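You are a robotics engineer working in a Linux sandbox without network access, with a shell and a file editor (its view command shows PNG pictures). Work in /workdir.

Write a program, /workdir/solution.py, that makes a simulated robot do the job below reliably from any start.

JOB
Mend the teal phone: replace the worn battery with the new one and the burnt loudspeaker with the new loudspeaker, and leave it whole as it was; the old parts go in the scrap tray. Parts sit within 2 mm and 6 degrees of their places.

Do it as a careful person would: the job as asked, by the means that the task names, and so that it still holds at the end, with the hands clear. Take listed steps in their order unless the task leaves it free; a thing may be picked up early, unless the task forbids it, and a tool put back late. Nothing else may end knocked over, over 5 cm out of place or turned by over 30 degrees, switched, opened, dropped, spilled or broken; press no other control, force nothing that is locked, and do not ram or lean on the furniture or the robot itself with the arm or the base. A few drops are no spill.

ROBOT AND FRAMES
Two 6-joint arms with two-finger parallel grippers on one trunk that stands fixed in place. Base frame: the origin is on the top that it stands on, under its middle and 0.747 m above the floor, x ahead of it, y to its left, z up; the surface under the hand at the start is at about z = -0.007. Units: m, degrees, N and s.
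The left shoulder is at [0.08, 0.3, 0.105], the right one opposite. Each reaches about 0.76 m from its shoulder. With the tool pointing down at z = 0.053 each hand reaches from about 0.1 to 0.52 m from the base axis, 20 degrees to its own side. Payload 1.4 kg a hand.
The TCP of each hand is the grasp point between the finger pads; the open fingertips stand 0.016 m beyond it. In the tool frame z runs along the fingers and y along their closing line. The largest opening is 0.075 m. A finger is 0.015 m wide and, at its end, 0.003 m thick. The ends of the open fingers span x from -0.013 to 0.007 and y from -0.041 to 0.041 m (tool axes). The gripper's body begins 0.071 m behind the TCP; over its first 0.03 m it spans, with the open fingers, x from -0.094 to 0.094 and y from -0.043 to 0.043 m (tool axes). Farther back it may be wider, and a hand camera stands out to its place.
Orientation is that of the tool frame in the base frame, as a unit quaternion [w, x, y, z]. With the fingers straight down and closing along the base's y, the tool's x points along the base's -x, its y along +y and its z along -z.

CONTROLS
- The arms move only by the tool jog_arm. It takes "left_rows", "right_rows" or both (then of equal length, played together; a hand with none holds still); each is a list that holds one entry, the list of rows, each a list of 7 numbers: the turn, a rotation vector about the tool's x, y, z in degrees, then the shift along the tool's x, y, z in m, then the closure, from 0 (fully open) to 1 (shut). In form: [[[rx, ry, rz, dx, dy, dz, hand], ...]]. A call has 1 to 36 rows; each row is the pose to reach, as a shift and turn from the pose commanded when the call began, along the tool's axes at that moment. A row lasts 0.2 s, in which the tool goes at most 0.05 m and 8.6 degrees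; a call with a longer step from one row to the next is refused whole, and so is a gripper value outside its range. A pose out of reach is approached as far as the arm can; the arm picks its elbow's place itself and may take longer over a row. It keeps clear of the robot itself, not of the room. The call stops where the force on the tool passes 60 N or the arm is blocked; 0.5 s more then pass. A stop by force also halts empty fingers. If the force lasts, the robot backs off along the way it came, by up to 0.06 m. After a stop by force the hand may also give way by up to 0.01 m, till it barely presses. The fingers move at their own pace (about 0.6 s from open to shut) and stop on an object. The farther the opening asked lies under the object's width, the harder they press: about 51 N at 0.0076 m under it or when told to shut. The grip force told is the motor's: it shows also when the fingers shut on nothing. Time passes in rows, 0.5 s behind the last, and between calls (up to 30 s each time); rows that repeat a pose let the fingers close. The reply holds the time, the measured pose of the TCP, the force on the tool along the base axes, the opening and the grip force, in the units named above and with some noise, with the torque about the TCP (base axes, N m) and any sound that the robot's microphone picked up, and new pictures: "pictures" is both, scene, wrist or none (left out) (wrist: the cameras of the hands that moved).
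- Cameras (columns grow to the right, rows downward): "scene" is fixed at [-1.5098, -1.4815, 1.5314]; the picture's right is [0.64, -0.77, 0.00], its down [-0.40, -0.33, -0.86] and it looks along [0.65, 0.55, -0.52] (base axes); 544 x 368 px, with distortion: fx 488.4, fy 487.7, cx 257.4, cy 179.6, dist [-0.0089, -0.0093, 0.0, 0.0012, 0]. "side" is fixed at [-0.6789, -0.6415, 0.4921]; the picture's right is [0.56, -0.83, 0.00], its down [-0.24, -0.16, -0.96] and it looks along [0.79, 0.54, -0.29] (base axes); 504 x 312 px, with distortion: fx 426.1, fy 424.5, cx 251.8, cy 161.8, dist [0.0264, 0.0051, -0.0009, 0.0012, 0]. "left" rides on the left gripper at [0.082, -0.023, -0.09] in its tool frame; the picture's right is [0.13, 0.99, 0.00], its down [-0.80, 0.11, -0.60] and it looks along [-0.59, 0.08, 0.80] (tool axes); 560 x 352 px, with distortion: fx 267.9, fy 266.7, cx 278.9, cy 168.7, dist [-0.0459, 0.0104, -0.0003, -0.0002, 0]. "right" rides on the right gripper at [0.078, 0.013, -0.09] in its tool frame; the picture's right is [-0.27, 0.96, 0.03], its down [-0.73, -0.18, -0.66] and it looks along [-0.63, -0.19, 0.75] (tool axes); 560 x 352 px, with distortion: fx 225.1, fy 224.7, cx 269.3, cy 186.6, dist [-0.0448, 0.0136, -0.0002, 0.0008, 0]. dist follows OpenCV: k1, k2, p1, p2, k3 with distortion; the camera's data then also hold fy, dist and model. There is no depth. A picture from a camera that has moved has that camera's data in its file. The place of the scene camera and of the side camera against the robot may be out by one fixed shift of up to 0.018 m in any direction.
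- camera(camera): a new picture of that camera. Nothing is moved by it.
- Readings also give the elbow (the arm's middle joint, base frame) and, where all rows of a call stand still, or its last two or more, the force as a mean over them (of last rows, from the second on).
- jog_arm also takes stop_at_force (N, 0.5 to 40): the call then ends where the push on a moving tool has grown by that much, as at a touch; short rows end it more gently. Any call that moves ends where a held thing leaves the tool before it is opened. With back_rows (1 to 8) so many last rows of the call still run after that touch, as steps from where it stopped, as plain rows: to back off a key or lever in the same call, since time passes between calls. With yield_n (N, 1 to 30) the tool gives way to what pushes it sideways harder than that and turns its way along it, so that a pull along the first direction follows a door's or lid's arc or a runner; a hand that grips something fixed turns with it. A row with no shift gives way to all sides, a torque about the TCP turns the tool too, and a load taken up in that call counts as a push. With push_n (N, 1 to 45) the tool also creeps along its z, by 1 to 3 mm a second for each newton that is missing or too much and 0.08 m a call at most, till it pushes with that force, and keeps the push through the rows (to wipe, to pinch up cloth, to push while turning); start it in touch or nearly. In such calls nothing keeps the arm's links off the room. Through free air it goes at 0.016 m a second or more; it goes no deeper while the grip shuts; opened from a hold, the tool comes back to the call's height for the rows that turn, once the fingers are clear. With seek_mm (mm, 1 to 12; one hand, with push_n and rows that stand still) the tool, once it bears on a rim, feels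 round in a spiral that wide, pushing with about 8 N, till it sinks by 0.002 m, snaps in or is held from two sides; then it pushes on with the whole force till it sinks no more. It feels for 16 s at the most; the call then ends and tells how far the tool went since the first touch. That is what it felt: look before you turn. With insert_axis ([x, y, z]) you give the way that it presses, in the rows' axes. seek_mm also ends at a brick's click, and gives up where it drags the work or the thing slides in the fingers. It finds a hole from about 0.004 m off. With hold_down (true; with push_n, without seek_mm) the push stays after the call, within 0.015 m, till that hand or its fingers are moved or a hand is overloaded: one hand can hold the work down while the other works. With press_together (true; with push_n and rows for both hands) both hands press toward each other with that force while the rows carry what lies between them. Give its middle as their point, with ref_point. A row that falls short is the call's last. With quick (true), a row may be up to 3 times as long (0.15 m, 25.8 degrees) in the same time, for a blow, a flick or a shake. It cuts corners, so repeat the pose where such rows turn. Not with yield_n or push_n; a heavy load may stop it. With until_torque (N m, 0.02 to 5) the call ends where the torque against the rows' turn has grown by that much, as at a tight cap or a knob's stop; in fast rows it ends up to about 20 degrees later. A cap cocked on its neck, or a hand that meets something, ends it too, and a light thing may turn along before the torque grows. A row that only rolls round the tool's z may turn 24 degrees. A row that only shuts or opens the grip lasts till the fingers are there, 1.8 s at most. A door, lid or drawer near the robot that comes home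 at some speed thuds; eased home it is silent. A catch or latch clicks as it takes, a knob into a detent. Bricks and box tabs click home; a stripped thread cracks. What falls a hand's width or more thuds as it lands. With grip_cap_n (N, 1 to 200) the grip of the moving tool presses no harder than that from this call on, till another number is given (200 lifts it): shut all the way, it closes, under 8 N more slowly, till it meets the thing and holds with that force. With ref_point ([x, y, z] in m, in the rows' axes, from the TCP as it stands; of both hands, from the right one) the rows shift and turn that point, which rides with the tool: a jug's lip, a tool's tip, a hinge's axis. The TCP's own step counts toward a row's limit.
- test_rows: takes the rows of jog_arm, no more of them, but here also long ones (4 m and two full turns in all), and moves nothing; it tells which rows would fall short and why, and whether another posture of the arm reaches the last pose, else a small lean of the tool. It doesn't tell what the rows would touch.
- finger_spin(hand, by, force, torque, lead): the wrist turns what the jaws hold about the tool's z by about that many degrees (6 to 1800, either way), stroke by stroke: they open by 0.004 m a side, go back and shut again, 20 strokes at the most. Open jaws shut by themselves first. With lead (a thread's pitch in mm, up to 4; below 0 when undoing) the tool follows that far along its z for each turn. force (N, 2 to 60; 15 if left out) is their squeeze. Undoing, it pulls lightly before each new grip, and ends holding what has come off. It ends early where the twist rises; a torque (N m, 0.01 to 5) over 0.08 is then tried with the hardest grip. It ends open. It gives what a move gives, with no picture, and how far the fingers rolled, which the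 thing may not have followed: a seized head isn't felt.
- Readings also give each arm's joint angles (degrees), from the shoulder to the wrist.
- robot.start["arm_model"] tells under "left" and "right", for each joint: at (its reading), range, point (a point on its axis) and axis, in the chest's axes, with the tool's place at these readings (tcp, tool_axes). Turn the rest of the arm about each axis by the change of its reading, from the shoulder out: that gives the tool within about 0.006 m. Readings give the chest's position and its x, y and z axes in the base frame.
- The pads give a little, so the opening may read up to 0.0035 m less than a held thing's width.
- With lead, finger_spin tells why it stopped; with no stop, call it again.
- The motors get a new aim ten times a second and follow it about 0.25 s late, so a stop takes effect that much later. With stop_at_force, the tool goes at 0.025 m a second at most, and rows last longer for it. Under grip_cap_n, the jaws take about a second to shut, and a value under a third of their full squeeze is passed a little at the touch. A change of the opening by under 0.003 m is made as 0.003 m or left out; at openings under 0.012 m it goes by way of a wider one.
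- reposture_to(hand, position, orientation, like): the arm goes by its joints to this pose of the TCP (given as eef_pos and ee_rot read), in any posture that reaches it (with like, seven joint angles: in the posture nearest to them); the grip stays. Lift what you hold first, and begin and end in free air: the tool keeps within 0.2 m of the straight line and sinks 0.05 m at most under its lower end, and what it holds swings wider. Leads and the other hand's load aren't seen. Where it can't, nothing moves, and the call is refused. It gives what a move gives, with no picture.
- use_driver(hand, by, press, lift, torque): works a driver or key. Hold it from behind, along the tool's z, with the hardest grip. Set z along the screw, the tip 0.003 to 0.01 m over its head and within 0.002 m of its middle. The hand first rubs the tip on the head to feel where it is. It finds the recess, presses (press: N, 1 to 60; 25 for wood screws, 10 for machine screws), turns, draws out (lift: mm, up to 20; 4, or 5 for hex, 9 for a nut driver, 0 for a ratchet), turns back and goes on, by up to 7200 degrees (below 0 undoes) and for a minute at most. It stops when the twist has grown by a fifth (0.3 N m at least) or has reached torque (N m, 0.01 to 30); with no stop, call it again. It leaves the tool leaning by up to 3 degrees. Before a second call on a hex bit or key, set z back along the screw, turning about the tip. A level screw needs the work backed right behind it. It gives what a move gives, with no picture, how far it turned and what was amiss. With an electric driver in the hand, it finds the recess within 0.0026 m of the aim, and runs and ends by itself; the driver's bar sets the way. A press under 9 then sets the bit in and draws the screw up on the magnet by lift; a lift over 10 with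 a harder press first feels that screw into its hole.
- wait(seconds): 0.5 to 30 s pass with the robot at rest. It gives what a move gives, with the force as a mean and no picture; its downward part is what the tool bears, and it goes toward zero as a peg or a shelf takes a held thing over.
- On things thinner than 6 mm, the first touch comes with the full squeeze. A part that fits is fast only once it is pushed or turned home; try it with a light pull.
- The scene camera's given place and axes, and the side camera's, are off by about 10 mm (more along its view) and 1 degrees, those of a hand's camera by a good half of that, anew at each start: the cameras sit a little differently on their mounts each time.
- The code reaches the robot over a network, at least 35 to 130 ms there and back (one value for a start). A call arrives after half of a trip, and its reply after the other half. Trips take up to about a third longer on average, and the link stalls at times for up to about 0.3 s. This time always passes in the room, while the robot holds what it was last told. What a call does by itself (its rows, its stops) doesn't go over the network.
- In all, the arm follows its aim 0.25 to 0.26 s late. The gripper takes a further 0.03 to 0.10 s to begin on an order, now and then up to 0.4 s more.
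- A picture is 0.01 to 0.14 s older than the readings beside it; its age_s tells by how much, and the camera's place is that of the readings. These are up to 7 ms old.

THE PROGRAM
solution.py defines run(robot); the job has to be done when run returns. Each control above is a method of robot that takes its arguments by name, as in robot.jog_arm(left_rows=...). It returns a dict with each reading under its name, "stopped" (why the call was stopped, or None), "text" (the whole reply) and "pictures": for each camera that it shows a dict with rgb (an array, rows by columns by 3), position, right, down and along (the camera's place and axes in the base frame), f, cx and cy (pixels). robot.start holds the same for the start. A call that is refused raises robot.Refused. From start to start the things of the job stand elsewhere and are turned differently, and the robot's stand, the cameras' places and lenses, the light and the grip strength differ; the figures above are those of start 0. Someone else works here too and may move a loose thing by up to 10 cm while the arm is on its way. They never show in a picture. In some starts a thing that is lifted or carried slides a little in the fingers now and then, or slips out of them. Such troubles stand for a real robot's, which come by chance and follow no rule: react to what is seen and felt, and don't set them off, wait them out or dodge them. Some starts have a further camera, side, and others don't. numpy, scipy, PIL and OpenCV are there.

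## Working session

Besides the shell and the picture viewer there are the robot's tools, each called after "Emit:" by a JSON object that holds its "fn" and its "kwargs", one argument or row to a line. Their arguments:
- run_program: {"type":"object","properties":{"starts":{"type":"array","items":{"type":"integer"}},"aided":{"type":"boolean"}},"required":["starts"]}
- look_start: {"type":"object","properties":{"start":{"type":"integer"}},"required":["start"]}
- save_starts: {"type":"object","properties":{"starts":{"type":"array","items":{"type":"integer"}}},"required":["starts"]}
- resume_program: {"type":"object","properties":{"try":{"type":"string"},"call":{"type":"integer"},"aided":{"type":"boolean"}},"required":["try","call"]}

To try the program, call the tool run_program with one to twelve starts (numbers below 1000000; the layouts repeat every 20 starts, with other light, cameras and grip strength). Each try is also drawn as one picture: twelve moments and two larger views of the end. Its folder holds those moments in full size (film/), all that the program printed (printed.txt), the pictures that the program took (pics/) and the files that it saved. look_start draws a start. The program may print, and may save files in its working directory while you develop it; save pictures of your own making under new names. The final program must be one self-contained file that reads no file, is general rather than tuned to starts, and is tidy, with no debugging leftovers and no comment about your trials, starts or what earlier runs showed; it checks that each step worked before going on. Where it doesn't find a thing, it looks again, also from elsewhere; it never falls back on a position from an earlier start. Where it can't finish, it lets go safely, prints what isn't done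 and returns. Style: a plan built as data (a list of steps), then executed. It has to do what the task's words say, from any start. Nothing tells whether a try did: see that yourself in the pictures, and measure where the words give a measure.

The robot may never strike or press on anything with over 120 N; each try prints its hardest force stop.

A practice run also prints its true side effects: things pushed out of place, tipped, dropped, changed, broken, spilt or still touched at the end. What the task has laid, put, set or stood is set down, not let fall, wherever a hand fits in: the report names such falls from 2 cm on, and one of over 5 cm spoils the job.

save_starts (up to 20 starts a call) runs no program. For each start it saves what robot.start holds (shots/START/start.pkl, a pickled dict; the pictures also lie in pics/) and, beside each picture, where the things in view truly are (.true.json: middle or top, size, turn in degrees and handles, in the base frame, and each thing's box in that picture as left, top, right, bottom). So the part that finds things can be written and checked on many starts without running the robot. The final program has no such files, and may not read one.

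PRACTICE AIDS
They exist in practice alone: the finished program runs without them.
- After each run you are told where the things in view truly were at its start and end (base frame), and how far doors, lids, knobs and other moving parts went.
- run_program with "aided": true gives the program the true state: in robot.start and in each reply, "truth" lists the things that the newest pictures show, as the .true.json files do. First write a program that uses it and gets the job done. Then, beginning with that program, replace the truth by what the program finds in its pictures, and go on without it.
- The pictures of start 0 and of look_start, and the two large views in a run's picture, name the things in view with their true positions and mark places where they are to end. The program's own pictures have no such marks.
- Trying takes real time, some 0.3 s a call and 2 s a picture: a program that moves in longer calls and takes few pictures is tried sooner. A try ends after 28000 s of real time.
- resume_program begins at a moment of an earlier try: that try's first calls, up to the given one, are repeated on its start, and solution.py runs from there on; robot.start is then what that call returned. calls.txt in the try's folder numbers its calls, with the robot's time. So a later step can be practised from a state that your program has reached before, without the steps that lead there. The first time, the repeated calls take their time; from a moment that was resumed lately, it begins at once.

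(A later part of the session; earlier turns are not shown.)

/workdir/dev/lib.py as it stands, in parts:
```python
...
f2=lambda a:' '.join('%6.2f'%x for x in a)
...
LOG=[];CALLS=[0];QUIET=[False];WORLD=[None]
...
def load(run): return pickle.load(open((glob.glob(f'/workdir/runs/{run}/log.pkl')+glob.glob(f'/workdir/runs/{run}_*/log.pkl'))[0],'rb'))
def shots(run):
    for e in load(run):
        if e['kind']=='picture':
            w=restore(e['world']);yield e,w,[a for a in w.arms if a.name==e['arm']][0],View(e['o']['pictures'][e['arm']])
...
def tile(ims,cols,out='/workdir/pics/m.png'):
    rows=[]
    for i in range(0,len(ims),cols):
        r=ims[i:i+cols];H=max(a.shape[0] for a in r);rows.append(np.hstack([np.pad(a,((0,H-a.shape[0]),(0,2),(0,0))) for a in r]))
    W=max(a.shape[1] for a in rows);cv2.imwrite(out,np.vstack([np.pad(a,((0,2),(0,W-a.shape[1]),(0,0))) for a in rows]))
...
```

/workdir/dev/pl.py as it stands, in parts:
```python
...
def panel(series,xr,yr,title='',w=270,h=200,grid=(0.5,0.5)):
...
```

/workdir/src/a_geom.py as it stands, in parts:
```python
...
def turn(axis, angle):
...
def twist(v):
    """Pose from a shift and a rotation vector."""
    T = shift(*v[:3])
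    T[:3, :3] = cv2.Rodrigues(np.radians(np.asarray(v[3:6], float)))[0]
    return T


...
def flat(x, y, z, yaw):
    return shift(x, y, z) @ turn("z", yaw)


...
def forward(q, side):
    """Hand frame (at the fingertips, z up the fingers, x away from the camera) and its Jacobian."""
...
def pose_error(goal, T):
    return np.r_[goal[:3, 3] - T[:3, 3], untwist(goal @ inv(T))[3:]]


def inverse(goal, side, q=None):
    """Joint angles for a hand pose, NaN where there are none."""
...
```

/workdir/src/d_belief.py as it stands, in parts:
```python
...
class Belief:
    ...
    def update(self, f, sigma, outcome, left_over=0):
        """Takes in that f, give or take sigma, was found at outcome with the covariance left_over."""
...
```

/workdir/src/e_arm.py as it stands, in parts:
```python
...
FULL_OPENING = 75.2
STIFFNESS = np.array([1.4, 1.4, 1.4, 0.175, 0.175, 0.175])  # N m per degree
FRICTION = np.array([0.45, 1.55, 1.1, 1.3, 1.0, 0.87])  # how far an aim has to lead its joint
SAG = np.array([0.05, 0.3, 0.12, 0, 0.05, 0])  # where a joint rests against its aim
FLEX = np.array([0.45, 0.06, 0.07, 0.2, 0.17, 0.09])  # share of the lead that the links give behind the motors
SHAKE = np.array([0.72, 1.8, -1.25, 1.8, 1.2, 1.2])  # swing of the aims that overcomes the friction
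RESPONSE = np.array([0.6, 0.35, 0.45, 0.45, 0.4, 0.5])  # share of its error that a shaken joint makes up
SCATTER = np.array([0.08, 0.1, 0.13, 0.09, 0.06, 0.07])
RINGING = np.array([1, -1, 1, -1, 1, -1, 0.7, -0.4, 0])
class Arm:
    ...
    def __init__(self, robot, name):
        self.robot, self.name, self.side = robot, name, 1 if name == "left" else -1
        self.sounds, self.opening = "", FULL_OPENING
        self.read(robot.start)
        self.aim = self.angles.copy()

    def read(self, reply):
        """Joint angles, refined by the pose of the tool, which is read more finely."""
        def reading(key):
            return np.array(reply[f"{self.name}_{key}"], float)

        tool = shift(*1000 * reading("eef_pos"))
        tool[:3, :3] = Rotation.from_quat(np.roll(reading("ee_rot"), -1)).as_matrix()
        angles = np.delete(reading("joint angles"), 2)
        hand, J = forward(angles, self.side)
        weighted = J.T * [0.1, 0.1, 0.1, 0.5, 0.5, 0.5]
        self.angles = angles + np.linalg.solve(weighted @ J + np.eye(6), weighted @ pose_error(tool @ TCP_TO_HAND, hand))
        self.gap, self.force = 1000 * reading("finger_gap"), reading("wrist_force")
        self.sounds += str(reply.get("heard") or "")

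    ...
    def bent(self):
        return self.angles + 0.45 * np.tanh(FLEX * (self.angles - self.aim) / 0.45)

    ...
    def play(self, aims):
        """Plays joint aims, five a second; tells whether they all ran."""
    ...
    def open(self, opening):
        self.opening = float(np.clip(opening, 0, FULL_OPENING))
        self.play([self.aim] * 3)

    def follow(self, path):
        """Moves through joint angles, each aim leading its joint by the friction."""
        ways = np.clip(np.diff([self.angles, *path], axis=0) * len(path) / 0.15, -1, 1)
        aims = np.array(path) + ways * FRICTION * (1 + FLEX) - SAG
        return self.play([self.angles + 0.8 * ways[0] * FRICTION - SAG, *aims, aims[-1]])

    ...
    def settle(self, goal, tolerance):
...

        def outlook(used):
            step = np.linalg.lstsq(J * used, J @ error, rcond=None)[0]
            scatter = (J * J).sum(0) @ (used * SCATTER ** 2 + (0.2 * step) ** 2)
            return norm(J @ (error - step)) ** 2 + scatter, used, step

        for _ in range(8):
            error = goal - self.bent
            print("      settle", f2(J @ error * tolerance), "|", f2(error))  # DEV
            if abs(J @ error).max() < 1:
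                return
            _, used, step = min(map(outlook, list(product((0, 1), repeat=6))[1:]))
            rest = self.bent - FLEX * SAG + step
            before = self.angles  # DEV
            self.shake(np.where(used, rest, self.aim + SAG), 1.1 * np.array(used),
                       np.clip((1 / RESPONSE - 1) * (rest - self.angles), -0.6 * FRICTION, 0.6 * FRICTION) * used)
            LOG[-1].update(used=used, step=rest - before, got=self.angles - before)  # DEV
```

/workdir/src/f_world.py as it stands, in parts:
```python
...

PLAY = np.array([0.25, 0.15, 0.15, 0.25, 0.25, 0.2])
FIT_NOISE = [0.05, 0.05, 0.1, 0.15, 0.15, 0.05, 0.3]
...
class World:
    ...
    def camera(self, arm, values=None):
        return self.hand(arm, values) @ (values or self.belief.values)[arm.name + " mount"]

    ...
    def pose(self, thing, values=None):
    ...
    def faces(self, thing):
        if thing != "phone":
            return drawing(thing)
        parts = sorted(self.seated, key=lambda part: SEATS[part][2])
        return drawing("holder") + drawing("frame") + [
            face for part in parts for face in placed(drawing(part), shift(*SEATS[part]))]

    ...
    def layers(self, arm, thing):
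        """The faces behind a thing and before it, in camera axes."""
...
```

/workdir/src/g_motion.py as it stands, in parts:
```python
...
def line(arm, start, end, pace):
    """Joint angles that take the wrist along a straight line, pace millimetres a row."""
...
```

Emit:
{"fn": "run_program", "kwargs": {
  "starts": [2,13],
  "aided": true
}}

```text
start 2: the program ran to its end; ended at 261 s after 131 calls; force stops 0; side effects: none; picture: runs/019_start2/film.png
truly, at the start (base frame, m): phone frame middle [0.337, 0.072, 0.025], turned -77.0 degrees; battery middle [0.295, 0.229, 0.007], turned -76.0 degrees; loudspeaker middle [0.298, 0.168, 0.007], turned -78.0 degrees; back shell middle [0.337, 0.072, 0.029], turned -77.0 degrees; scrap top [0.414, -0.232, -0.005], turned -60.0 degrees; leaflet middle [0.515, 0.185, 0.131], turned -78.0 degrees; scrap tray middle [0.414, -0.232, 0.003], turned -60.0 degrees; parts rest middle [0.296, 0.204, -0.002], turned -77.0 degrees; air duster can middle [0.725, -0.353, 0.088], turned -66.0 degrees; shell carton middle [0.47, 0.598, 0.073], turned -104.0 degrees; shell carton middle [0.474, 0.601, 0.04], turned -99.0 degrees; shell carton middle [0.478, 0.605, 0.008], turned -106.0 degrees
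truly, at the end (base frame, m): phone frame middle [0.337, 0.072, 0.025], turned -77.0 degrees; battery middle [0.295, 0.229, 0.007], turned -76.0 degrees; loudspeaker middle [0.298, 0.168, 0.007], turned -78.0 degrees; back shell middle [0.337, 0.072, 0.029], turned -77.0 degrees; scrap top [0.414, -0.232, -0.005], turned -60.0 degrees; parts rest middle [0.296, 0.204, -0.002], turned -77.0 degrees; leaflet middle [0.515, 0.185, 0.131], turned -78.0 degrees; scrap tray middle [0.414, -0.232, 0.003], turned -60.0 degrees

start 13: the program ran to its end; ended at 315 s after 154 calls; force stops 0; side effects: none; picture: runs/019_start13/film.png
truly, at the start (base frame, m): phone frame middle [0.343, -0.093, 0.028], turned -94.0 degrees; battery middle [0.333, 0.131, 0.011], turned -74.0 degrees; loudspeaker middle [0.338, 0.073, 0.011], turned 106.0 degrees; back shell middle [0.343, -0.093, 0.031], turned -94.0 degrees; scrap top [0.324, -0.414, 0.0], turned -95.0 degrees; scrap tray middle [0.324, -0.414, 0.009], turned -95.0 degrees; parts rest middle [0.337, 0.108, 0.002], turned -79.0 degrees; shell carton middle [0.631, 0.373, 0.083], turned -75.0 degrees; shell carton middle [0.633, 0.379, 0.048], turned -70.0 degrees; shell carton middle [0.634, 0.385, 0.014], turned -77.0 degrees; leaflet middle [0.547, -0.023, 0.126], turned -95.0 degrees; air duster can middle [0.586, -0.589, 0.082], turned -44.0 degrees
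truly, at the end (base frame, m): phone frame middle [0.343, -0.093, 0.028], turned -94.0 degrees; battery middle [0.333, 0.131, 0.011], turned -74.0 degrees; loudspeaker middle [0.338, 0.073, 0.011], turned 106.0 degrees; back shell middle [0.343, -0.093, 0.031], turned -94.0 degrees; scrap top [0.324, -0.414, 0.0], turned -95.0 degrees; leaflet middle [0.547, -0.023, 0.126], turned -95.0 degrees; parts rest middle [0.337, 0.108, 0.002], turned -79.0 degrees; scrap tray middle [0.324, -0.414, 0.009], turned -95.0 degrees; shell carton middle [0.631, 0.373, 0.083], turned -75.0 degrees; shell carton middle [0.633, 0.379, 0.048], turned -70.0 degrees; shell carton middle [0.634, 0.385, 0.014], turned -77.0 degrees
```

```bash
cd /workdir && for s in 2 13; do grep -E "guess|STATE|RESULT|Error" runs/019_start$s/trace.txt; done
```

```text
phone guess [324.  88.]
STATE phone 354.5 74.6 35.4 -0.0 0.0 12.7 scale 1.002 table -5.2 off  -0.00  -0.26  -0.68  -2.84   2.53   0.03 play  -0.00  -0.00  -0.00  -0.02   0.03   0.00
STATE phone 348.9 74.9 36.5 0.0 0.0 14.6 scale 0.986 table -3.5 off   0.44  -0.71   0.38  -3.09   2.77   2.49 play   0.05   0.01   0.00   0.05   0.07   0.09
STATE phone 346.1 76.9 37.4 0.0 0.0 13.2 scale 0.974 table -2.0 off   0.29  -1.14   1.21  -3.53   2.66   0.89 play  -0.06  -0.02  -0.02  -0.07  -0.00  -0.15
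STATE phone 345.7 77.6 38.3 0.0 0.0 13.3 scale 0.974 table -1.2 off   0.24  -1.18   1.04  -3.13   2.71   1.08 play  -0.04  -0.04  -0.04   0.17   0.08   0.15
RESULT 8   0.67   0.14  -1.59   0.51   0.30  -0.01 |   0.50  -1.09  -2.57   0.31   0.26  -0.37
RESULT 2   0.17  -0.25   0.31  -0.27   0.09  -0.22 |   0.63   0.48   0.04  -0.22   0.08  -0.09
RESULT 4   0.16   0.14  -0.15   0.08   0.14  -0.00 |   0.15   0.15  -0.39   0.07   0.11  -0.06
RESULT 8   0.08  -0.59  -0.52   0.66   0.55  -0.27 |   0.25  -0.56  -0.50   0.65   0.49  -0.34
RESULT 5   0.26  -0.02  -0.35  -0.14   0.33  -0.00 |   0.13  -0.54  -0.39  -0.23   0.35  -0.08
RESULT 3  -0.10  -0.30   0.47   0.24  -0.07  -0.22 |  -0.53  -0.30   0.49   0.26  -0.01  -0.23
RESULT 8   0.20   0.76   0.28   0.08   0.59   0.17 |   0.23   0.45   0.18   0.07   0.53   0.17
RESULT 7  -0.18   0.13  -0.58  -0.16   0.56   0.04 |   0.00   0.36  -0.49  -0.15   0.55   0.11
RESULT 8   0.60   0.25  -1.08   0.11  -0.25   0.31 |   0.46   0.27  -1.21   0.12  -0.25   0.27
RESULT 4  -0.14  -0.25  -0.62  -0.50   0.47  -0.05 |  -1.01  -0.72  -0.54  -0.39   0.40  -0.30
RESULT 8   0.32   0.20  -0.01   0.10   0.18  -0.34 |   0.49  -0.12  -0.11   0.03   0.19  -0.35
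RESULT 8  -0.63  -0.21  -0.82  -0.40  -0.07  -0.02 |   0.33   0.57  -0.51  -0.42  -0.12   0.26
RESULT 8   0.17   0.56   0.37  -0.13  -0.23   0.23 |  -0.50   0.17   0.12  -0.10  -0.18   0.10
RESULT 8  -0.11  -0.16  -1.18   0.12   0.46  -0.24 |  -0.45  -0.35  -0.97   0.16   0.43  -0.26
STATE phone 346.2 78.4 39.1 0.0 0.0 14.0 scale 0.977 table -0.5 off   0.05  -1.13   0.64  -2.58   2.72   1.48 play  -0.14   0.02  -0.10   0.22   0.10  -0.00
phone guess [ 352. -100.]
STATE phone 345.9 -97.7 33.0 0.0 0.0 -8.2 scale 0.993 table -7.2 off  -0.00  -0.44  -0.42   0.98   1.10   0.00 play  -0.00  -0.00  -0.00   0.01   0.01   0.00
STATE phone 348.7 -98.1 31.9 0.0 -0.0 -7.3 scale 0.981 table -7.8 off  -0.26   0.03  -0.26   0.12   1.19  -1.03 play  -0.05   0.03   0.04  -0.06  -0.00   0.07
STATE phone 345.4 -99.0 34.7 -0.0 0.0 -3.4 scale 0.982 table -5.1 off   0.38  -0.03  -0.64   0.90   1.54  -4.30 play   0.08   0.16   0.06   0.06   0.28  -0.00
STATE phone 348.3 -101.8 33.5 0.0 0.0 -3.5 scale 0.979 table -6.1 off  -0.25   0.01  -0.35   0.38   1.47  -4.82 play  -0.02  -0.02   0.02  -0.12  -0.03  -0.04
RESULT 8  -0.47   0.13  -0.54  -0.39   0.20  -0.02 |  -1.66   0.97   0.23  -0.44   0.28  -0.07
RESULT 8   0.12   0.21  -0.20  -0.85   0.86   0.32 |  -0.97   1.70  -0.04  -0.82   0.90   0.52
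RESULT 8   0.95  -0.63   0.12  -1.17   0.32   0.13 |   0.76  -0.55   0.17  -1.22   0.32   0.16
RESULT 8   0.22  -0.22   0.42  -0.30   0.73  -0.04 |   0.32  -0.33   0.31  -0.35   0.75  -0.05
RESULT 8  -0.06  -0.19  -0.72  -0.81   0.80   0.08 |  -0.09  -0.11  -0.54  -0.81   0.79   0.05
RESULT 8  -0.02   0.91   0.35  -0.45  -0.11   0.13 |  -0.05   0.56   0.36  -0.49  -0.05   0.02
RESULT 8  -0.77  -0.24   0.22  -1.01   0.95   0.09 |  -0.66   0.39   0.25  -0.97   0.87   0.12
RESULT 8   0.34  -0.35  -0.64  -0.94   0.80   0.09 |  -0.02   0.13  -0.56  -0.90   0.81   0.24
RESULT 8  -0.22   0.85  -0.96  -1.05   0.11   0.23 |   0.08   0.11  -1.00  -1.12   0.15   0.04
RESULT 8   0.64  -0.09   0.83  -1.23   0.35  -0.05 |   0.39   0.29   0.90  -1.21   0.35   0.00
RESULT 8   0.12   0.18  -0.30  -0.76   0.44   0.14 |   0.57  -0.17  -0.33  -0.76   0.43   0.02
RESULT 8   0.55  -0.01   0.17  -0.84   0.36  -0.07 |  -0.36   1.47   0.27  -0.78   0.39   0.17
RESULT 8  -0.75   0.54   0.39  -1.45   0.09   0.24 |   0.47  -0.31   0.30  -1.48   0.02   0.00
RESULT 8   0.11  -0.29  -0.44  -0.30   0.87   0.01 |  -0.22  -0.34  -0.54  -0.33   0.91   0.08
STATE phone 350.4 -104.6 33.0 0.0 0.1 -3.6 scale 0.974 table -6.5 off  -0.81  -0.04  -0.02  -0.04   1.44  -5.37 play  -0.02  -0.04   0.02  -0.15  -0.04  -0.04
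```

```bash
cd /workdir && cat dev/pl.py; cat > dev/a3.py <<'E'
from lib import *
E=[e for r in sys.argv[1:] for e in load(r) if 'used' in e]
U=np.array([e['used'] for e in E])>0;S=np.array([e['step'] for e in E]);G=np.array([e['got'] for e in E]);A=np.array([e['arm']=='left' for e in E]);ims=[]
for j in range(6):
    im=np.full((300,300,3),255,np.uint8);k=220
    for t in np.arange(-.6,.61,.2): c=int(150+t*k);cv2.line(im,(c,0),(c,300),(210,)*3);cv2.line(im,(0,c),(300,c),(210,)*3)
    cv2.line(im,(0,300),(300,0),(150,)*3)
    for u,s,g,a in zip(U[:,j],S[:,j],G[:,j],A):
        if u: cv2.circle(im,(int(150+s*k),int(150-g*k)),2,(255,0,0) if a else (0,0,255),-1)
    ims.append(im);print(j+1,'used',U[:,j].sum(),'unused motion sd',G[~U[:,j],j].std().round(3))
tile(ims,3)
E
python3 dev/a3.py 019_start2 019_start13; grep -A26 "RESULT" runs/019_start13/trace.txt | sed -n '20,42p' | cut -c1-130
```

```text
import cv2,numpy as np
def panel(series,xr,yr,title='',w=270,h=200,grid=(0.5,0.5)):
    im=np.full((h,w,3),255,np.uint8);X=lambda x:int((x-xr[0])/(xr[1]-xr[0])*w);Y=lambda y:int(h-(y-yr[0])/(yr[1]-yr[0])*h)
    for x in np.arange(np.ceil(xr[0]/grid[0])*grid[0],xr[1],grid[0]):cv2.line(im,(X(x),0),(X(x),h),(150,)*3 if abs(x)<1e-9 else (225,)*3)
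    for y in np.arange(np.ceil(yr[0]/grid[1])*grid[1],yr[1],grid[1]):cv2.line(im,(0,Y(y)),(w,Y(y)),(150,)*3 if abs(y)<1e-9 else (225,)*3)
    C=[(0,0,220),(0,150,0),(220,0,0),(0,150,220),(200,0,200),(0,0,0),(200,200,0),(100,100,100)]
    for k,(x,y) in enumerate(series):
        for a,b in zip(x,y):cv2.circle(im,(X(a),Y(b)),1,C[k%8],-1)
    cv2.putText(im,title,(3,12),0,.4,(0,0,0));cv2.rectangle(im,(0,0),(w-1,h-1),(0,0,0));return im
1 used 11 unused motion sd 0.063
2 used 88 unused motion sd 0.023
3 used 0 unused motion sd 0.067
4 used 70 unused motion sd 0.035
5 used 146 unused motion sd 0.036
6 used 121 unused motion sd 0.04
RESULT 8   0.12   0.21  -0.20  -0.85   0.86   0.32 |  -0.97   1.70  -0.04  -0.82   0.90   0.52
      settle  -1.20   1.15   0.59  -0.85   0.91  -1.03 |   0.27   0.97  -1.44   1.65   0.26   1.30
   #47 play r n9 t80 p 344.3 -91.4 46.2 | dq 0.0 0.3 -0.1 0.2 0.2 0.2 | F 1.0 -0.3 -0.4 | gap 75.0 
      settle   0.69   0.96   0.31  -0.65   0.44   0.24 |   0.25   0.98  -1.46   1.19   0.33   0.01
   #48 play r n9 t83 p 344.4 -91.3 46.2 | dq 0.0 0.3 -0.1 0.2 0.2 0.1 | F 0.8 -0.4 0.4 | gap 75.0 
      settle   0.55   0.84   0.24  -0.68   0.48   0.18 |   0.24   0.99  -1.45   1.23   0.34   0.06
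   #49 play r n9 t85 p 344.8 -91.1 46.2 | dq 0.0 0.3 -0.1 0.1 0.2 0.2 | F 1.2 0.2 -0.2 | gap 75.0 
      settle   0.10   0.67   0.31  -0.74   0.56   0.25 |   0.26   0.98  -1.45   1.32   0.35   0.02
   #50 play r n9 t88 p 344.7 -91.3 46.1 | dq -0.0 0.3 -0.1 0.1 0.2 0.1 | F 0.2 -0.2 0.5 | gap 75.0 
      settle   0.15   0.86   0.40  -0.72   0.54   0.26 |   0.28   0.98  -1.47   1.31   0.34   0.02
   #51 play r n9 t90 p 345.2 -91.7 46.1 | dq -0.1 0.3 -0.1 0.1 0.3 0.1 | F -0.9 -0.9 -0.5 | gap 75.0 
      settle  -0.46   1.45   0.39  -0.73   0.57   0.28 |   0.40   0.97  -1.44   1.33   0.34   0.12
   #52 play r n9 t93 p 344.4 -90.0 46.4 | dq -0.1 0.3 -0.1 0.1 -0.0 0.2 | F 0.4 -0.1 0.6 | gap 75.0 
      settle   0.39  -0.38   0.05  -1.23   0.32   0.34 |   0.37   0.97  -1.43   1.36   0.89   0.03
   #53 play r n9 t95 p 344.3 -90.3 46.4 | dq -0.1 0.3 -0.1 0.1 -0.1 -0.0 | F -0.5 0.2 -0.3 | gap 75.0 
      settle   0.50  -0.10   0.07  -1.20   0.30   0.15 |   0.37   0.97  -1.44   1.34   0.87   0.22
   #54 play r n9 t98 p 344.0 -89.9 46.5 | dq 0.0 0.3 -0.1 0.1 -0.0 0.1 | F -0.3 -1.3 0.1 | gap 75.0 
   #55 picture right
      fit phone          -0.13  -0.05   0.01  -0.10   0.03   0.04  -0.02 score 0.64 share 0.96
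RESULT 8   0.95  -0.63   0.12  -1.17   0.32   0.13 |   0.76  -0.55   0.17  -1.22   0.32   0.16
      settle   1.94  -4.33  -0.33  -1.21   0.30   0.52 |  -0.24   0.83  -1.14   1.20   0.89  -0.75
   #56 play r n9 t100 p 345.6 -93.5 46.1 | dq 0.1 0.2 -0.1 0.1 -0.1 -0.1 | F -0.7 -0.8 0.5 | gap 75.0 
      settle   0.58  -1.00   0.04  -0.66   0.63  -0.36 |  -0.09   0.84  -1.15   1.18   0.25   0.27
```

View /workdir/pics/m.png

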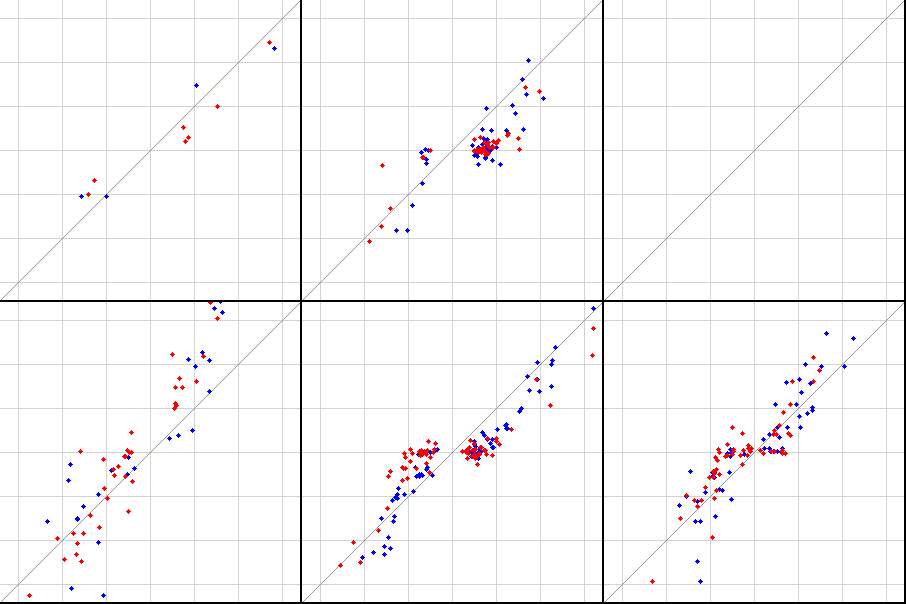

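```bash
cd /workdir && cat > dev/a4.py <<'E'
from lib import *
run=sys.argv[1];rows=[]
for e,w,a,v in shots(run):
    if e['call']<28: continue
    T={t['name']:t for t in e['o']['truth']}['back shell'];s=(T['size'][1]*1e3/131-1)*100;W=flat(*np.array(T['centre'])*1e3+[0,0,4.1],T['yaw']+90)
    A=inv(w.camera(a))@w.pose('phone');A[:3,3]*=(1+s/100)/w.size;b,f=w.layers(a,'phone')
    r=fit(v,b,w.faces('phone'),f,A,s,np.diag([1.5,1.5,1.5,.5,.5,.5,.01])**2);H=W@inv(A@twist(r.change))@inv(w.belief.values[a.name+' mount'])
    rows.append((e['call'],H,a.angles,a.aim))
off=np.mean([inverse(H,a.side,q)-q for _,H,q,_ in rows],0);print('scale',s,'off',f2(off))
for c,H,q,aim in rows:
    E=pose_error(H,forward(q+off,a.side)[0]);R=turn('z',a.side*q[0])[:3,:3]
    print(c,'rad,tan,z',f2(R@E[:3]*[1,-a.side,1]),'rot',f2(R@E[3:]),'| q',f2(q-rows[0][2]),'| dq1 %.2f'%(q-aim)[0])
E
export OMP_NUM_THREADS=1 OPENBLAS_NUM_THREADS=1;(python3 dev/a4.py 019_start2 > /tmp/a 2>&1 &  python3 dev/a4.py 019_start13 >/tmp/b 2>&1; wait); cat /tmp/a /tmp/b
```

```text
scale 0.7633587786259444 off   2.01  -2.12   2.54  -3.27   2.89   2.55
28 rad,tan,z  -0.49   1.31  -0.11 rot  -0.05   0.07  -0.04 | q   0.00   0.00   0.00   0.00   0.00   0.00 | dq1 0.21
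37 rad,tan,z   0.07  -1.26  -0.01 rot   0.01  -0.03   0.15 | q   0.52  -0.28   1.19  -1.42  -0.68  -0.78 | dq1 0.00
40 rad,tan,z  -0.11   0.43   0.25 rot   0.06  -0.11  -0.03 | q   0.27  -0.17   1.10  -1.00  -0.32   0.64 | dq1 0.11
45 rad,tan,z   0.54  -0.18   0.11 rot  -0.27   0.31   0.06 | q   0.26  -0.38   1.13  -1.03  -0.53  -0.86 | dq1 0.11
54 rad,tan,z  -0.19   0.63   0.08 rot   0.07  -0.06  -0.08 | q   0.21  -0.43   1.18  -1.70  -0.83  -0.28 | dq1 0.06
60 rad,tan,z  -0.38   0.25   0.03 rot   0.20  -0.11  -0.07 | q   0.27  -0.11   1.10  -1.39  -0.24   0.05 | dq1 0.11
64 rad,tan,z   0.11   0.10  -0.17 rot   0.14  -0.16  -0.01 | q   0.49  -0.28   1.29  -1.32  -0.84   0.85 | dq1 0.06
73 rad,tan,z  -0.01  -0.19   0.10 rot  -0.03   0.01   0.03 | q   0.51  -0.60   1.30  -1.39  -0.36   1.14 | dq1 0.08
81 rad,tan,z  -0.21   0.04   0.00 rot   0.13  -0.09  -0.04 | q   0.50  -0.43   1.15  -1.32  -0.19   0.02 | dq1 0.06
90 rad,tan,z   0.07  -0.01   0.03 rot  -0.01   0.07  -0.11 | q   0.47  -0.33   1.18  -0.90  -0.82  -0.35 | dq1 0.03
95 rad,tan,z   0.47  -0.61  -0.17 rot  -0.26   0.28   0.14 | q   0.49  -0.57   1.12  -0.88   0.07   0.16 | dq1 0.05
104 rad,tan,z   0.14  -0.52   0.11 rot  -0.01  -0.10   0.04 | q   0.57  -0.30   1.19  -1.30  -0.43   0.35 | dq1 0.13
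113 rad,tan,z  -0.25   0.56  -0.04 rot   0.11  -0.11  -0.08 | q   0.46  -0.13   1.18  -0.99  -0.23   0.46 | dq1 0.02
122 rad,tan,z  -0.11   0.12   0.04 rot   0.11  -0.11  -0.02 | q   0.51  -0.28   1.12  -0.87  -0.52  -0.33 | dq1 0.07
131 rad,tan,z   0.35  -0.68  -0.25 rot  -0.20   0.13   0.07 | q   0.53  -0.06   0.82  -1.48  -0.36  -0.14 | dq1 0.09
scale -3.8167938931297662 off   1.12  -0.15  -0.05  -0.14   1.50  -3.06
28 rad,tan,z  -0.27   0.31   0.58 rot  -0.03   0.03   0.23 | q   0.00   0.00   0.00   0.00   0.00   0.00 | dq1 0.40
37 rad,tan,z   0.08   0.70  -0.09 rot   0.03   0.01   0.15 | q  -0.10   0.40  -0.06   0.22   0.45   0.69 | dq1 0.29
46 rad,tan,z  -0.03  -1.08  -0.04 rot  -0.05  -0.01  -0.10 | q   0.39  -0.01  -0.08  -0.09   0.36   0.01 | dq1 0.00
55 rad,tan,z   0.08  -0.91  -0.04 rot   0.04   0.03  -0.15 | q   0.40  -0.02  -0.07   0.23  -0.20   1.19 | dq1 0.00
64 rad,tan,z  -0.04   0.07   0.14 rot   0.01  -0.02   0.02 | q   0.20   0.01  -0.06   0.31   0.77   0.51 | dq1 0.13
73 rad,tan,z  -0.01   0.06   0.02 rot  -0.02  -0.01   0.05 | q   0.19   0.11  -0.04  -0.07   0.38   0.19 | dq1 0.12
82 rad,tan,z   0.20   0.38   0.06 rot  -0.01  -0.09   0.04 | q   0.11   0.15  -0.08   0.86   0.25  -0.29 | dq1 0.04
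91 rad,tan,z  -0.11   0.28   0.01 rot   0.01  -0.05   0.08 | q   0.15  -0.21  -0.05   0.13   0.28  -0.90 | dq1 0.08
100 rad,tan,z  -0.00  -0.04  -0.11 rot  -0.02   0.02  -0.08 | q   0.22  -0.14  -0.06   0.14   0.33   0.41 | dq1 0.15
109 rad,tan,z   0.13   0.53  -0.04 rot   0.00  -0.02   0.01 | q   0.13  -0.01  -0.07   0.51  -0.17   0.42 | dq1 0.07
118 rad,tan,z   0.10   0.20  -0.17 rot   0.06   0.01  -0.04 | q   0.18  -0.02  -0.09   0.30  -0.14   0.23 | dq1 0.12
127 rad,tan,z  -0.10   0.67  -0.09 rot  -0.01   0.01   0.07 | q   0.10  -0.02  -0.07   0.43   0.29   0.26 | dq1 0.03
136 rad,tan,z   0.08  -1.24  -0.21 rot  -0.01   0.00  -0.19 | q   0.40   0.25   0.00   0.12   0.15  -0.09 | dq1 0.07
145 rad,tan,z  -0.05  -0.25  -0.04 rot  -0.02   0.06  -0.10 | q   0.25  -0.04   0.02   0.33  -0.55   0.49 | dq1 -0.18
154 rad,tan,z  -0.08   0.32   0.02 rot   0.03   0.03   0.03 | q   0.10   0.00   0.03   0.13   0.88   0.62 | dq1 0.15
```

```bash
cd /workdir && python3 - <<'E'
p='src/e_arm.py';s=open(p).read()
s=s.replace("FLEX = np.array([0.45, 0.06,","BACKLASH = np.array([0.2, 0, 0, 0, 0, 0])\nFLEX = np.array([0, 0.06,")
s=s.replace("FRICTION = np.array([0.45, 1.55, 1.1, 1.3, 1.0, 0.87])","FRICTION = np.array([0.4, 1.3, 1.1, 1.2, 0.9, 0.9])")
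s=s.replace("SCATTER = np.array([0.08, 0.1, 0.13, 0.09, 0.06, 0.07])","SCATTER = np.array([0.1, 0.06, 0.08, 0.06, 0.05, 0.05])")
import re
s=re.sub(r"RESPONSE = .*\n","",s)
s=s.replace('''        self.sounds, self.opening = "", FULL_OPENING
''','''        self.sounds, self.opening, self.links = "", FULL_OPENING, np.zeros(6)
        self.threshold = {way: FRICTION.copy() for way in (1, -1)}
''')
s=s.replace('''        self.gap, self.force =''','''        self.links = np.clip(self.links, self.angles - BACKLASH, self.angles + BACKLASH)
        self.gap, self.force =''')
s=s.replace("return self.angles + 0.45 *","return self.links + 0.45 *")
s=s.replace("ways * FRICTION * (1 + FLEX) - SAG","ways * (FRICTION + BACKLASH) - SAG")
s=s.replace("*aims, aims[-1]])","*aims, aims[-1], aims[-1], path[-1] - SAG])")
a=s.index("        def outlook(used):")
s=s[:a]+'''        def outlook(used):
            step = np.linalg.lstsq(J * used, J @ error, rcond=None)[0] * used
            scatter = (J * J).sum(0) @ (used * SCATTER ** 2 + (0.1 * step) ** 2)
            return norm(J @ (error - step)) ** 2 + scatter * min(1, attempt / 3), used, step

        for attempt in range(10):
            error = goal - self.bent
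            print("      settle", f2(J @ error * tolerance), "|", f2(error))  # DEV
            if abs(J @ error).max() < 1:
                return
            self.tap(min(map(outlook, list(product((0, 1), repeat=6))[1:]))[2])

    def tap(self, step):
        """Inches joints on by short pulses; learns from the outcome what it takes to break each one free."""
        ways, start = np.sign(step) * (abs(step) > 0.03), self.angles
        step = ways ** 2 * (self.links + step + ways * BACKLASH - start)
        peak = step + np.where(ways > 0, self.threshold[1], self.threshold[-1]) * ways
        self.play([start - SAG + lead for lead in (peak, step) * 3])
        LOG[-1].update(used=ways != 0, step=step, peak=peak, got=self.angles - start)  # DEV
        for way, threshold in self.threshold.items():
            short = (start + step - self.angles) * way * (ways == way)
            threshold[:] = np.clip(threshold + np.clip(short / (1 + abs(step)), -0.2, 0.2), 0.5 * FRICTION, 2 * FRICTION)


'''
open(p,'w').write(s)
p='src/f_world.py';s=open(p).read()
s=s.replace("PLAY = np.array([0.25, 0.15, 0.15, 0.25, 0.25, 0.2])","PLAY = np.array([0.22, 0.1, 0.1, 0.2, 0.2, 0.15])")
open(p,'w').write(s)
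E
cat > dev/a3.py <<'E'
from lib import *
from pl import panel
E=[e for r in sys.argv[1:] for e in load(r) if 'used' in e]
U=np.array([e['used'] for e in E])>0;S,P,G=(np.array([e[k] for e in E]) for k in('step','peak','got'));A=np.array([e['arm']=='left' for e in E]);ims=[]
for X,r in((S,.8),(P,2.8)):
  for j in range(6): ims.append(panel([(X[m&U[:,j],j],G[m&U[:,j],j]) for m in(A,~A)],(-r,r),(-.8,.8),f'J{j+1}',270,270,(.2 if r<1 else .5,.2)))
tile(ims,6)
E
```

```text
(no output)
```

Emit:
{"fn": "run_program", "kwargs": {
  "starts": [2,13],
  "aided": true
}}

```text
start 2: the program ran to its end; ended at 160 s after 103 calls; force stops 0; side effects: none; picture: runs/020_start2/film.png
truly, at the start (base frame, m): phone frame middle [0.337, 0.072, 0.025], turned -77.0 degrees; battery middle [0.295, 0.229, 0.007], turned -76.0 degrees; loudspeaker middle [0.298, 0.168, 0.007], turned -78.0 degrees; back shell middle [0.337, 0.072, 0.029], turned -77.0 degrees; scrap top [0.414, -0.232, -0.005], turned -60.0 degrees; leaflet middle [0.515, 0.185, 0.131], turned -78.0 degrees; scrap tray middle [0.414, -0.232, 0.003], turned -60.0 degrees; parts rest middle [0.296, 0.204, -0.002], turned -77.0 degrees; air duster can middle [0.725, -0.353, 0.088], turned -66.0 degrees; shell carton middle [0.47, 0.598, 0.073], turned -104.0 degrees; shell carton middle [0.474, 0.601, 0.04], turned -99.0 degrees; shell carton middle [0.478, 0.605, 0.008], turned -106.0 degrees
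truly, at the end (base frame, m): phone frame middle [0.337, 0.072, 0.025], turned -77.0 degrees; battery middle [0.295, 0.229, 0.007], turned -76.0 degrees; loudspeaker middle [0.298, 0.168, 0.007], turned -78.0 degrees; back shell middle [0.337, 0.072, 0.029], turned -77.0 degrees; scrap top [0.414, -0.232, -0.005], turned -60.0 degrees; parts rest middle [0.296, 0.204, -0.002], turned -77.0 degrees; leaflet middle [0.515, 0.185, 0.131], turned -78.0 degrees; scrap tray middle [0.414, -0.232, 0.003], turned -60.0 degrees

start 13: the program ran to its end; ended at 167 s after 107 calls; force stops 0; side effects: none; picture: runs/020_start13/film.png
truly, at the start (base frame, m): phone frame middle [0.343, -0.093, 0.028], turned -94.0 degrees; battery middle [0.333, 0.131, 0.011], turned -74.0 degrees; loudspeaker middle [0.338, 0.073, 0.011], turned 106.0 degrees; back shell middle [0.343, -0.093, 0.031], turned -94.0 degrees; scrap top [0.324, -0.414, 0.0], turned -95.0 degrees; scrap tray middle [0.324, -0.414, 0.009], turned -95.0 degrees; parts rest middle [0.337, 0.108, 0.002], turned -79.0 degrees; shell carton middle [0.631, 0.373, 0.083], turned -75.0 degrees; shell carton middle [0.633, 0.379, 0.048], turned -70.0 degrees; shell carton middle [0.634, 0.385, 0.014], turned -77.0 degrees; leaflet middle [0.547, -0.023, 0.126], turned -95.0 degrees; air duster can middle [0.586, -0.589, 0.082], turned -44.0 degrees
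truly, at the end (base frame, m): phone frame middle [0.343, -0.093, 0.028], turned -94.0 degrees; battery middle [0.333, 0.131, 0.011], turned -74.0 degrees; loudspeaker middle [0.338, 0.073, 0.011], turned 106.0 degrees; back shell middle [0.343, -0.093, 0.031], turned -94.0 degrees; scrap top [0.324, -0.414, 0.0], turned -95.0 degrees; leaflet middle [0.547, -0.023, 0.126], turned -95.0 degrees; parts rest middle [0.337, 0.108, 0.002], turned -79.0 degrees; scrap tray middle [0.324, -0.414, 0.009], turned -95.0 degrees; shell carton middle [0.631, 0.373, 0.083], turned -75.0 degrees; shell carton middle [0.633, 0.379, 0.048], turned -70.0 degrees; shell carton middle [0.634, 0.385, 0.014], turned -77.0 degrees
```

```bash
cd /workdir && for s in 2 13; do grep -E "RESULT|Error" runs/020_start$s/trace.txt;grep STATE runs/020_start$s/trace.txt | cut -c1-70| tail -2; done; python3 dev/a3.py 020_start{2,13}
```

```text
RESULT 8  -0.13  -0.06  -0.33   0.43  -0.52   0.09 |   0.13   0.13  -1.18   0.39  -0.61  -0.14
RESULT 4  -0.05   0.08  -0.17  -0.46   0.36   0.03 |   0.17  -0.06  -0.18  -0.53   0.35   0.13
RESULT 3   0.07   0.24   0.22   0.07   0.03   0.01 |  -0.25  -0.15  -0.01   0.03   0.02  -0.14
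RESULT 4  -0.05   0.16   0.16   0.42  -0.21   0.01 |   0.08   0.33   0.36   0.38  -0.25   0.01
RESULT 3   0.23  -0.03  -0.17  -0.12   0.22  -0.04 |   0.34  -0.22   0.01  -0.18   0.23   0.01
RESULT 5  -0.16   0.24   0.12  -0.08  -0.11   0.00 |   0.13   1.28   0.37  -0.03  -0.06   0.37
RESULT 5   0.16  -0.12  -0.28  -0.43   0.45   0.06 |  -0.67  -1.32  -0.22  -0.47   0.43  -0.06
RESULT 1  -0.03   0.11   0.35  -0.15  -0.01  -0.15 |  -0.17   0.09   0.37  -0.16   0.01  -0.15
RESULT 9  -0.13  -0.15   0.17   0.01   0.23   0.01 |   0.59   0.65   0.38   0.03   0.23   0.33
RESULT 3   0.23  -0.26  -0.43   0.35   0.19  -0.10 |  -1.04  -1.47  -0.37   0.32   0.20  -0.40
RESULT 2  -0.18   0.01   0.09  -0.22   0.10  -0.10 |   0.43   1.00   0.28  -0.19   0.06   0.13
RESULT 3  -0.19   0.02  -0.30  -0.33  -0.03   0.07 |  -1.16  -0.42  -0.51  -0.31   0.07  -0.17
RESULT 4  -0.10  -0.06  -0.28  -0.04   0.14   0.22 |   0.82   1.03  -0.16  -0.00   0.11   0.53
RESULT 7  -0.16   0.02  -0.13  -0.47  -0.03   0.19 |  -0.71  -1.34  -0.14  -0.53  -0.10   0.04
STATE phone 349.7 78.2 37.9 0.0 0.0 13.9 scale 0.993 table -2.4 off  -
STATE phone 350.9 78.9 38.6 -0.0 0.0 13.9 scale 0.987 table -1.5 off  
RESULT 10   0.17  -0.22  -0.75  -0.01  -0.10  -0.00 |   0.56  -0.26  -0.43  -0.07  -0.09  -0.13
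RESULT 10   0.13   0.17   0.62  -0.41  -0.39   0.02 |   0.24  -0.43   0.69  -0.47  -0.33  -0.11
RESULT 4   0.05   0.10   0.05  -0.21  -0.26  -0.02 |   0.27   0.18   0.09  -0.22  -0.30  -0.05
RESULT 3  -0.30  -0.30  -0.26   0.26   0.42   0.00 |  -0.67   0.54   0.06   0.33   0.41  -0.05
RESULT 3  -0.23   0.27  -0.24  -0.14  -0.07  -0.01 |  -0.39   0.08  -0.34  -0.20  -0.01  -0.06
RESULT 1  -0.30  -0.17  -0.03  -0.02   0.05  -0.06 |   0.39  -0.04   0.21   0.00  -0.03  -0.23
RESULT 6   0.12   0.13   0.25   0.13   0.16   0.12 |  -0.75   0.46   0.18   0.12   0.30   0.11
RESULT 4  -0.02   0.08  -0.40   0.01  -0.17   0.03 |   0.60  -0.64  -0.11  -0.02  -0.24  -0.14
RESULT 3   0.20  -0.08  -0.07  -0.21  -0.18   0.06 |   0.21  -0.12  -0.11  -0.23  -0.16   0.03
RESULT 5   0.09  -0.06  -0.04  -0.14  -0.03   0.06 |   0.10  -0.08   0.02  -0.12  -0.02   0.05
RESULT 4  -0.16   0.04  -0.44   0.09   0.28  -0.08 |  -1.01   0.62  -0.49   0.08   0.34   0.15
RESULT 4  -0.12  -0.04  -0.24  -0.36  -0.10  -0.03 |   0.26  -0.26  -0.03  -0.35  -0.15  -0.05
RESULT 2  -0.23  -0.20   0.29  -0.19  -0.09   0.05 |  -0.21  -0.03   0.19  -0.18  -0.10   0.07
RESULT 6  -0.07  -0.04  -0.37  -0.13  -0.02  -0.12 |  -1.02   0.26  -0.36  -0.14   0.06   0.06
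STATE phone 349.7 -98.3 33.1 0.1 0.0 -4.8 scale 0.983 table -6.7 off  
STATE phone 350.3 -99.7 32.8 0.1 0.0 -4.5 scale 0.975 table -6.7 off  
```

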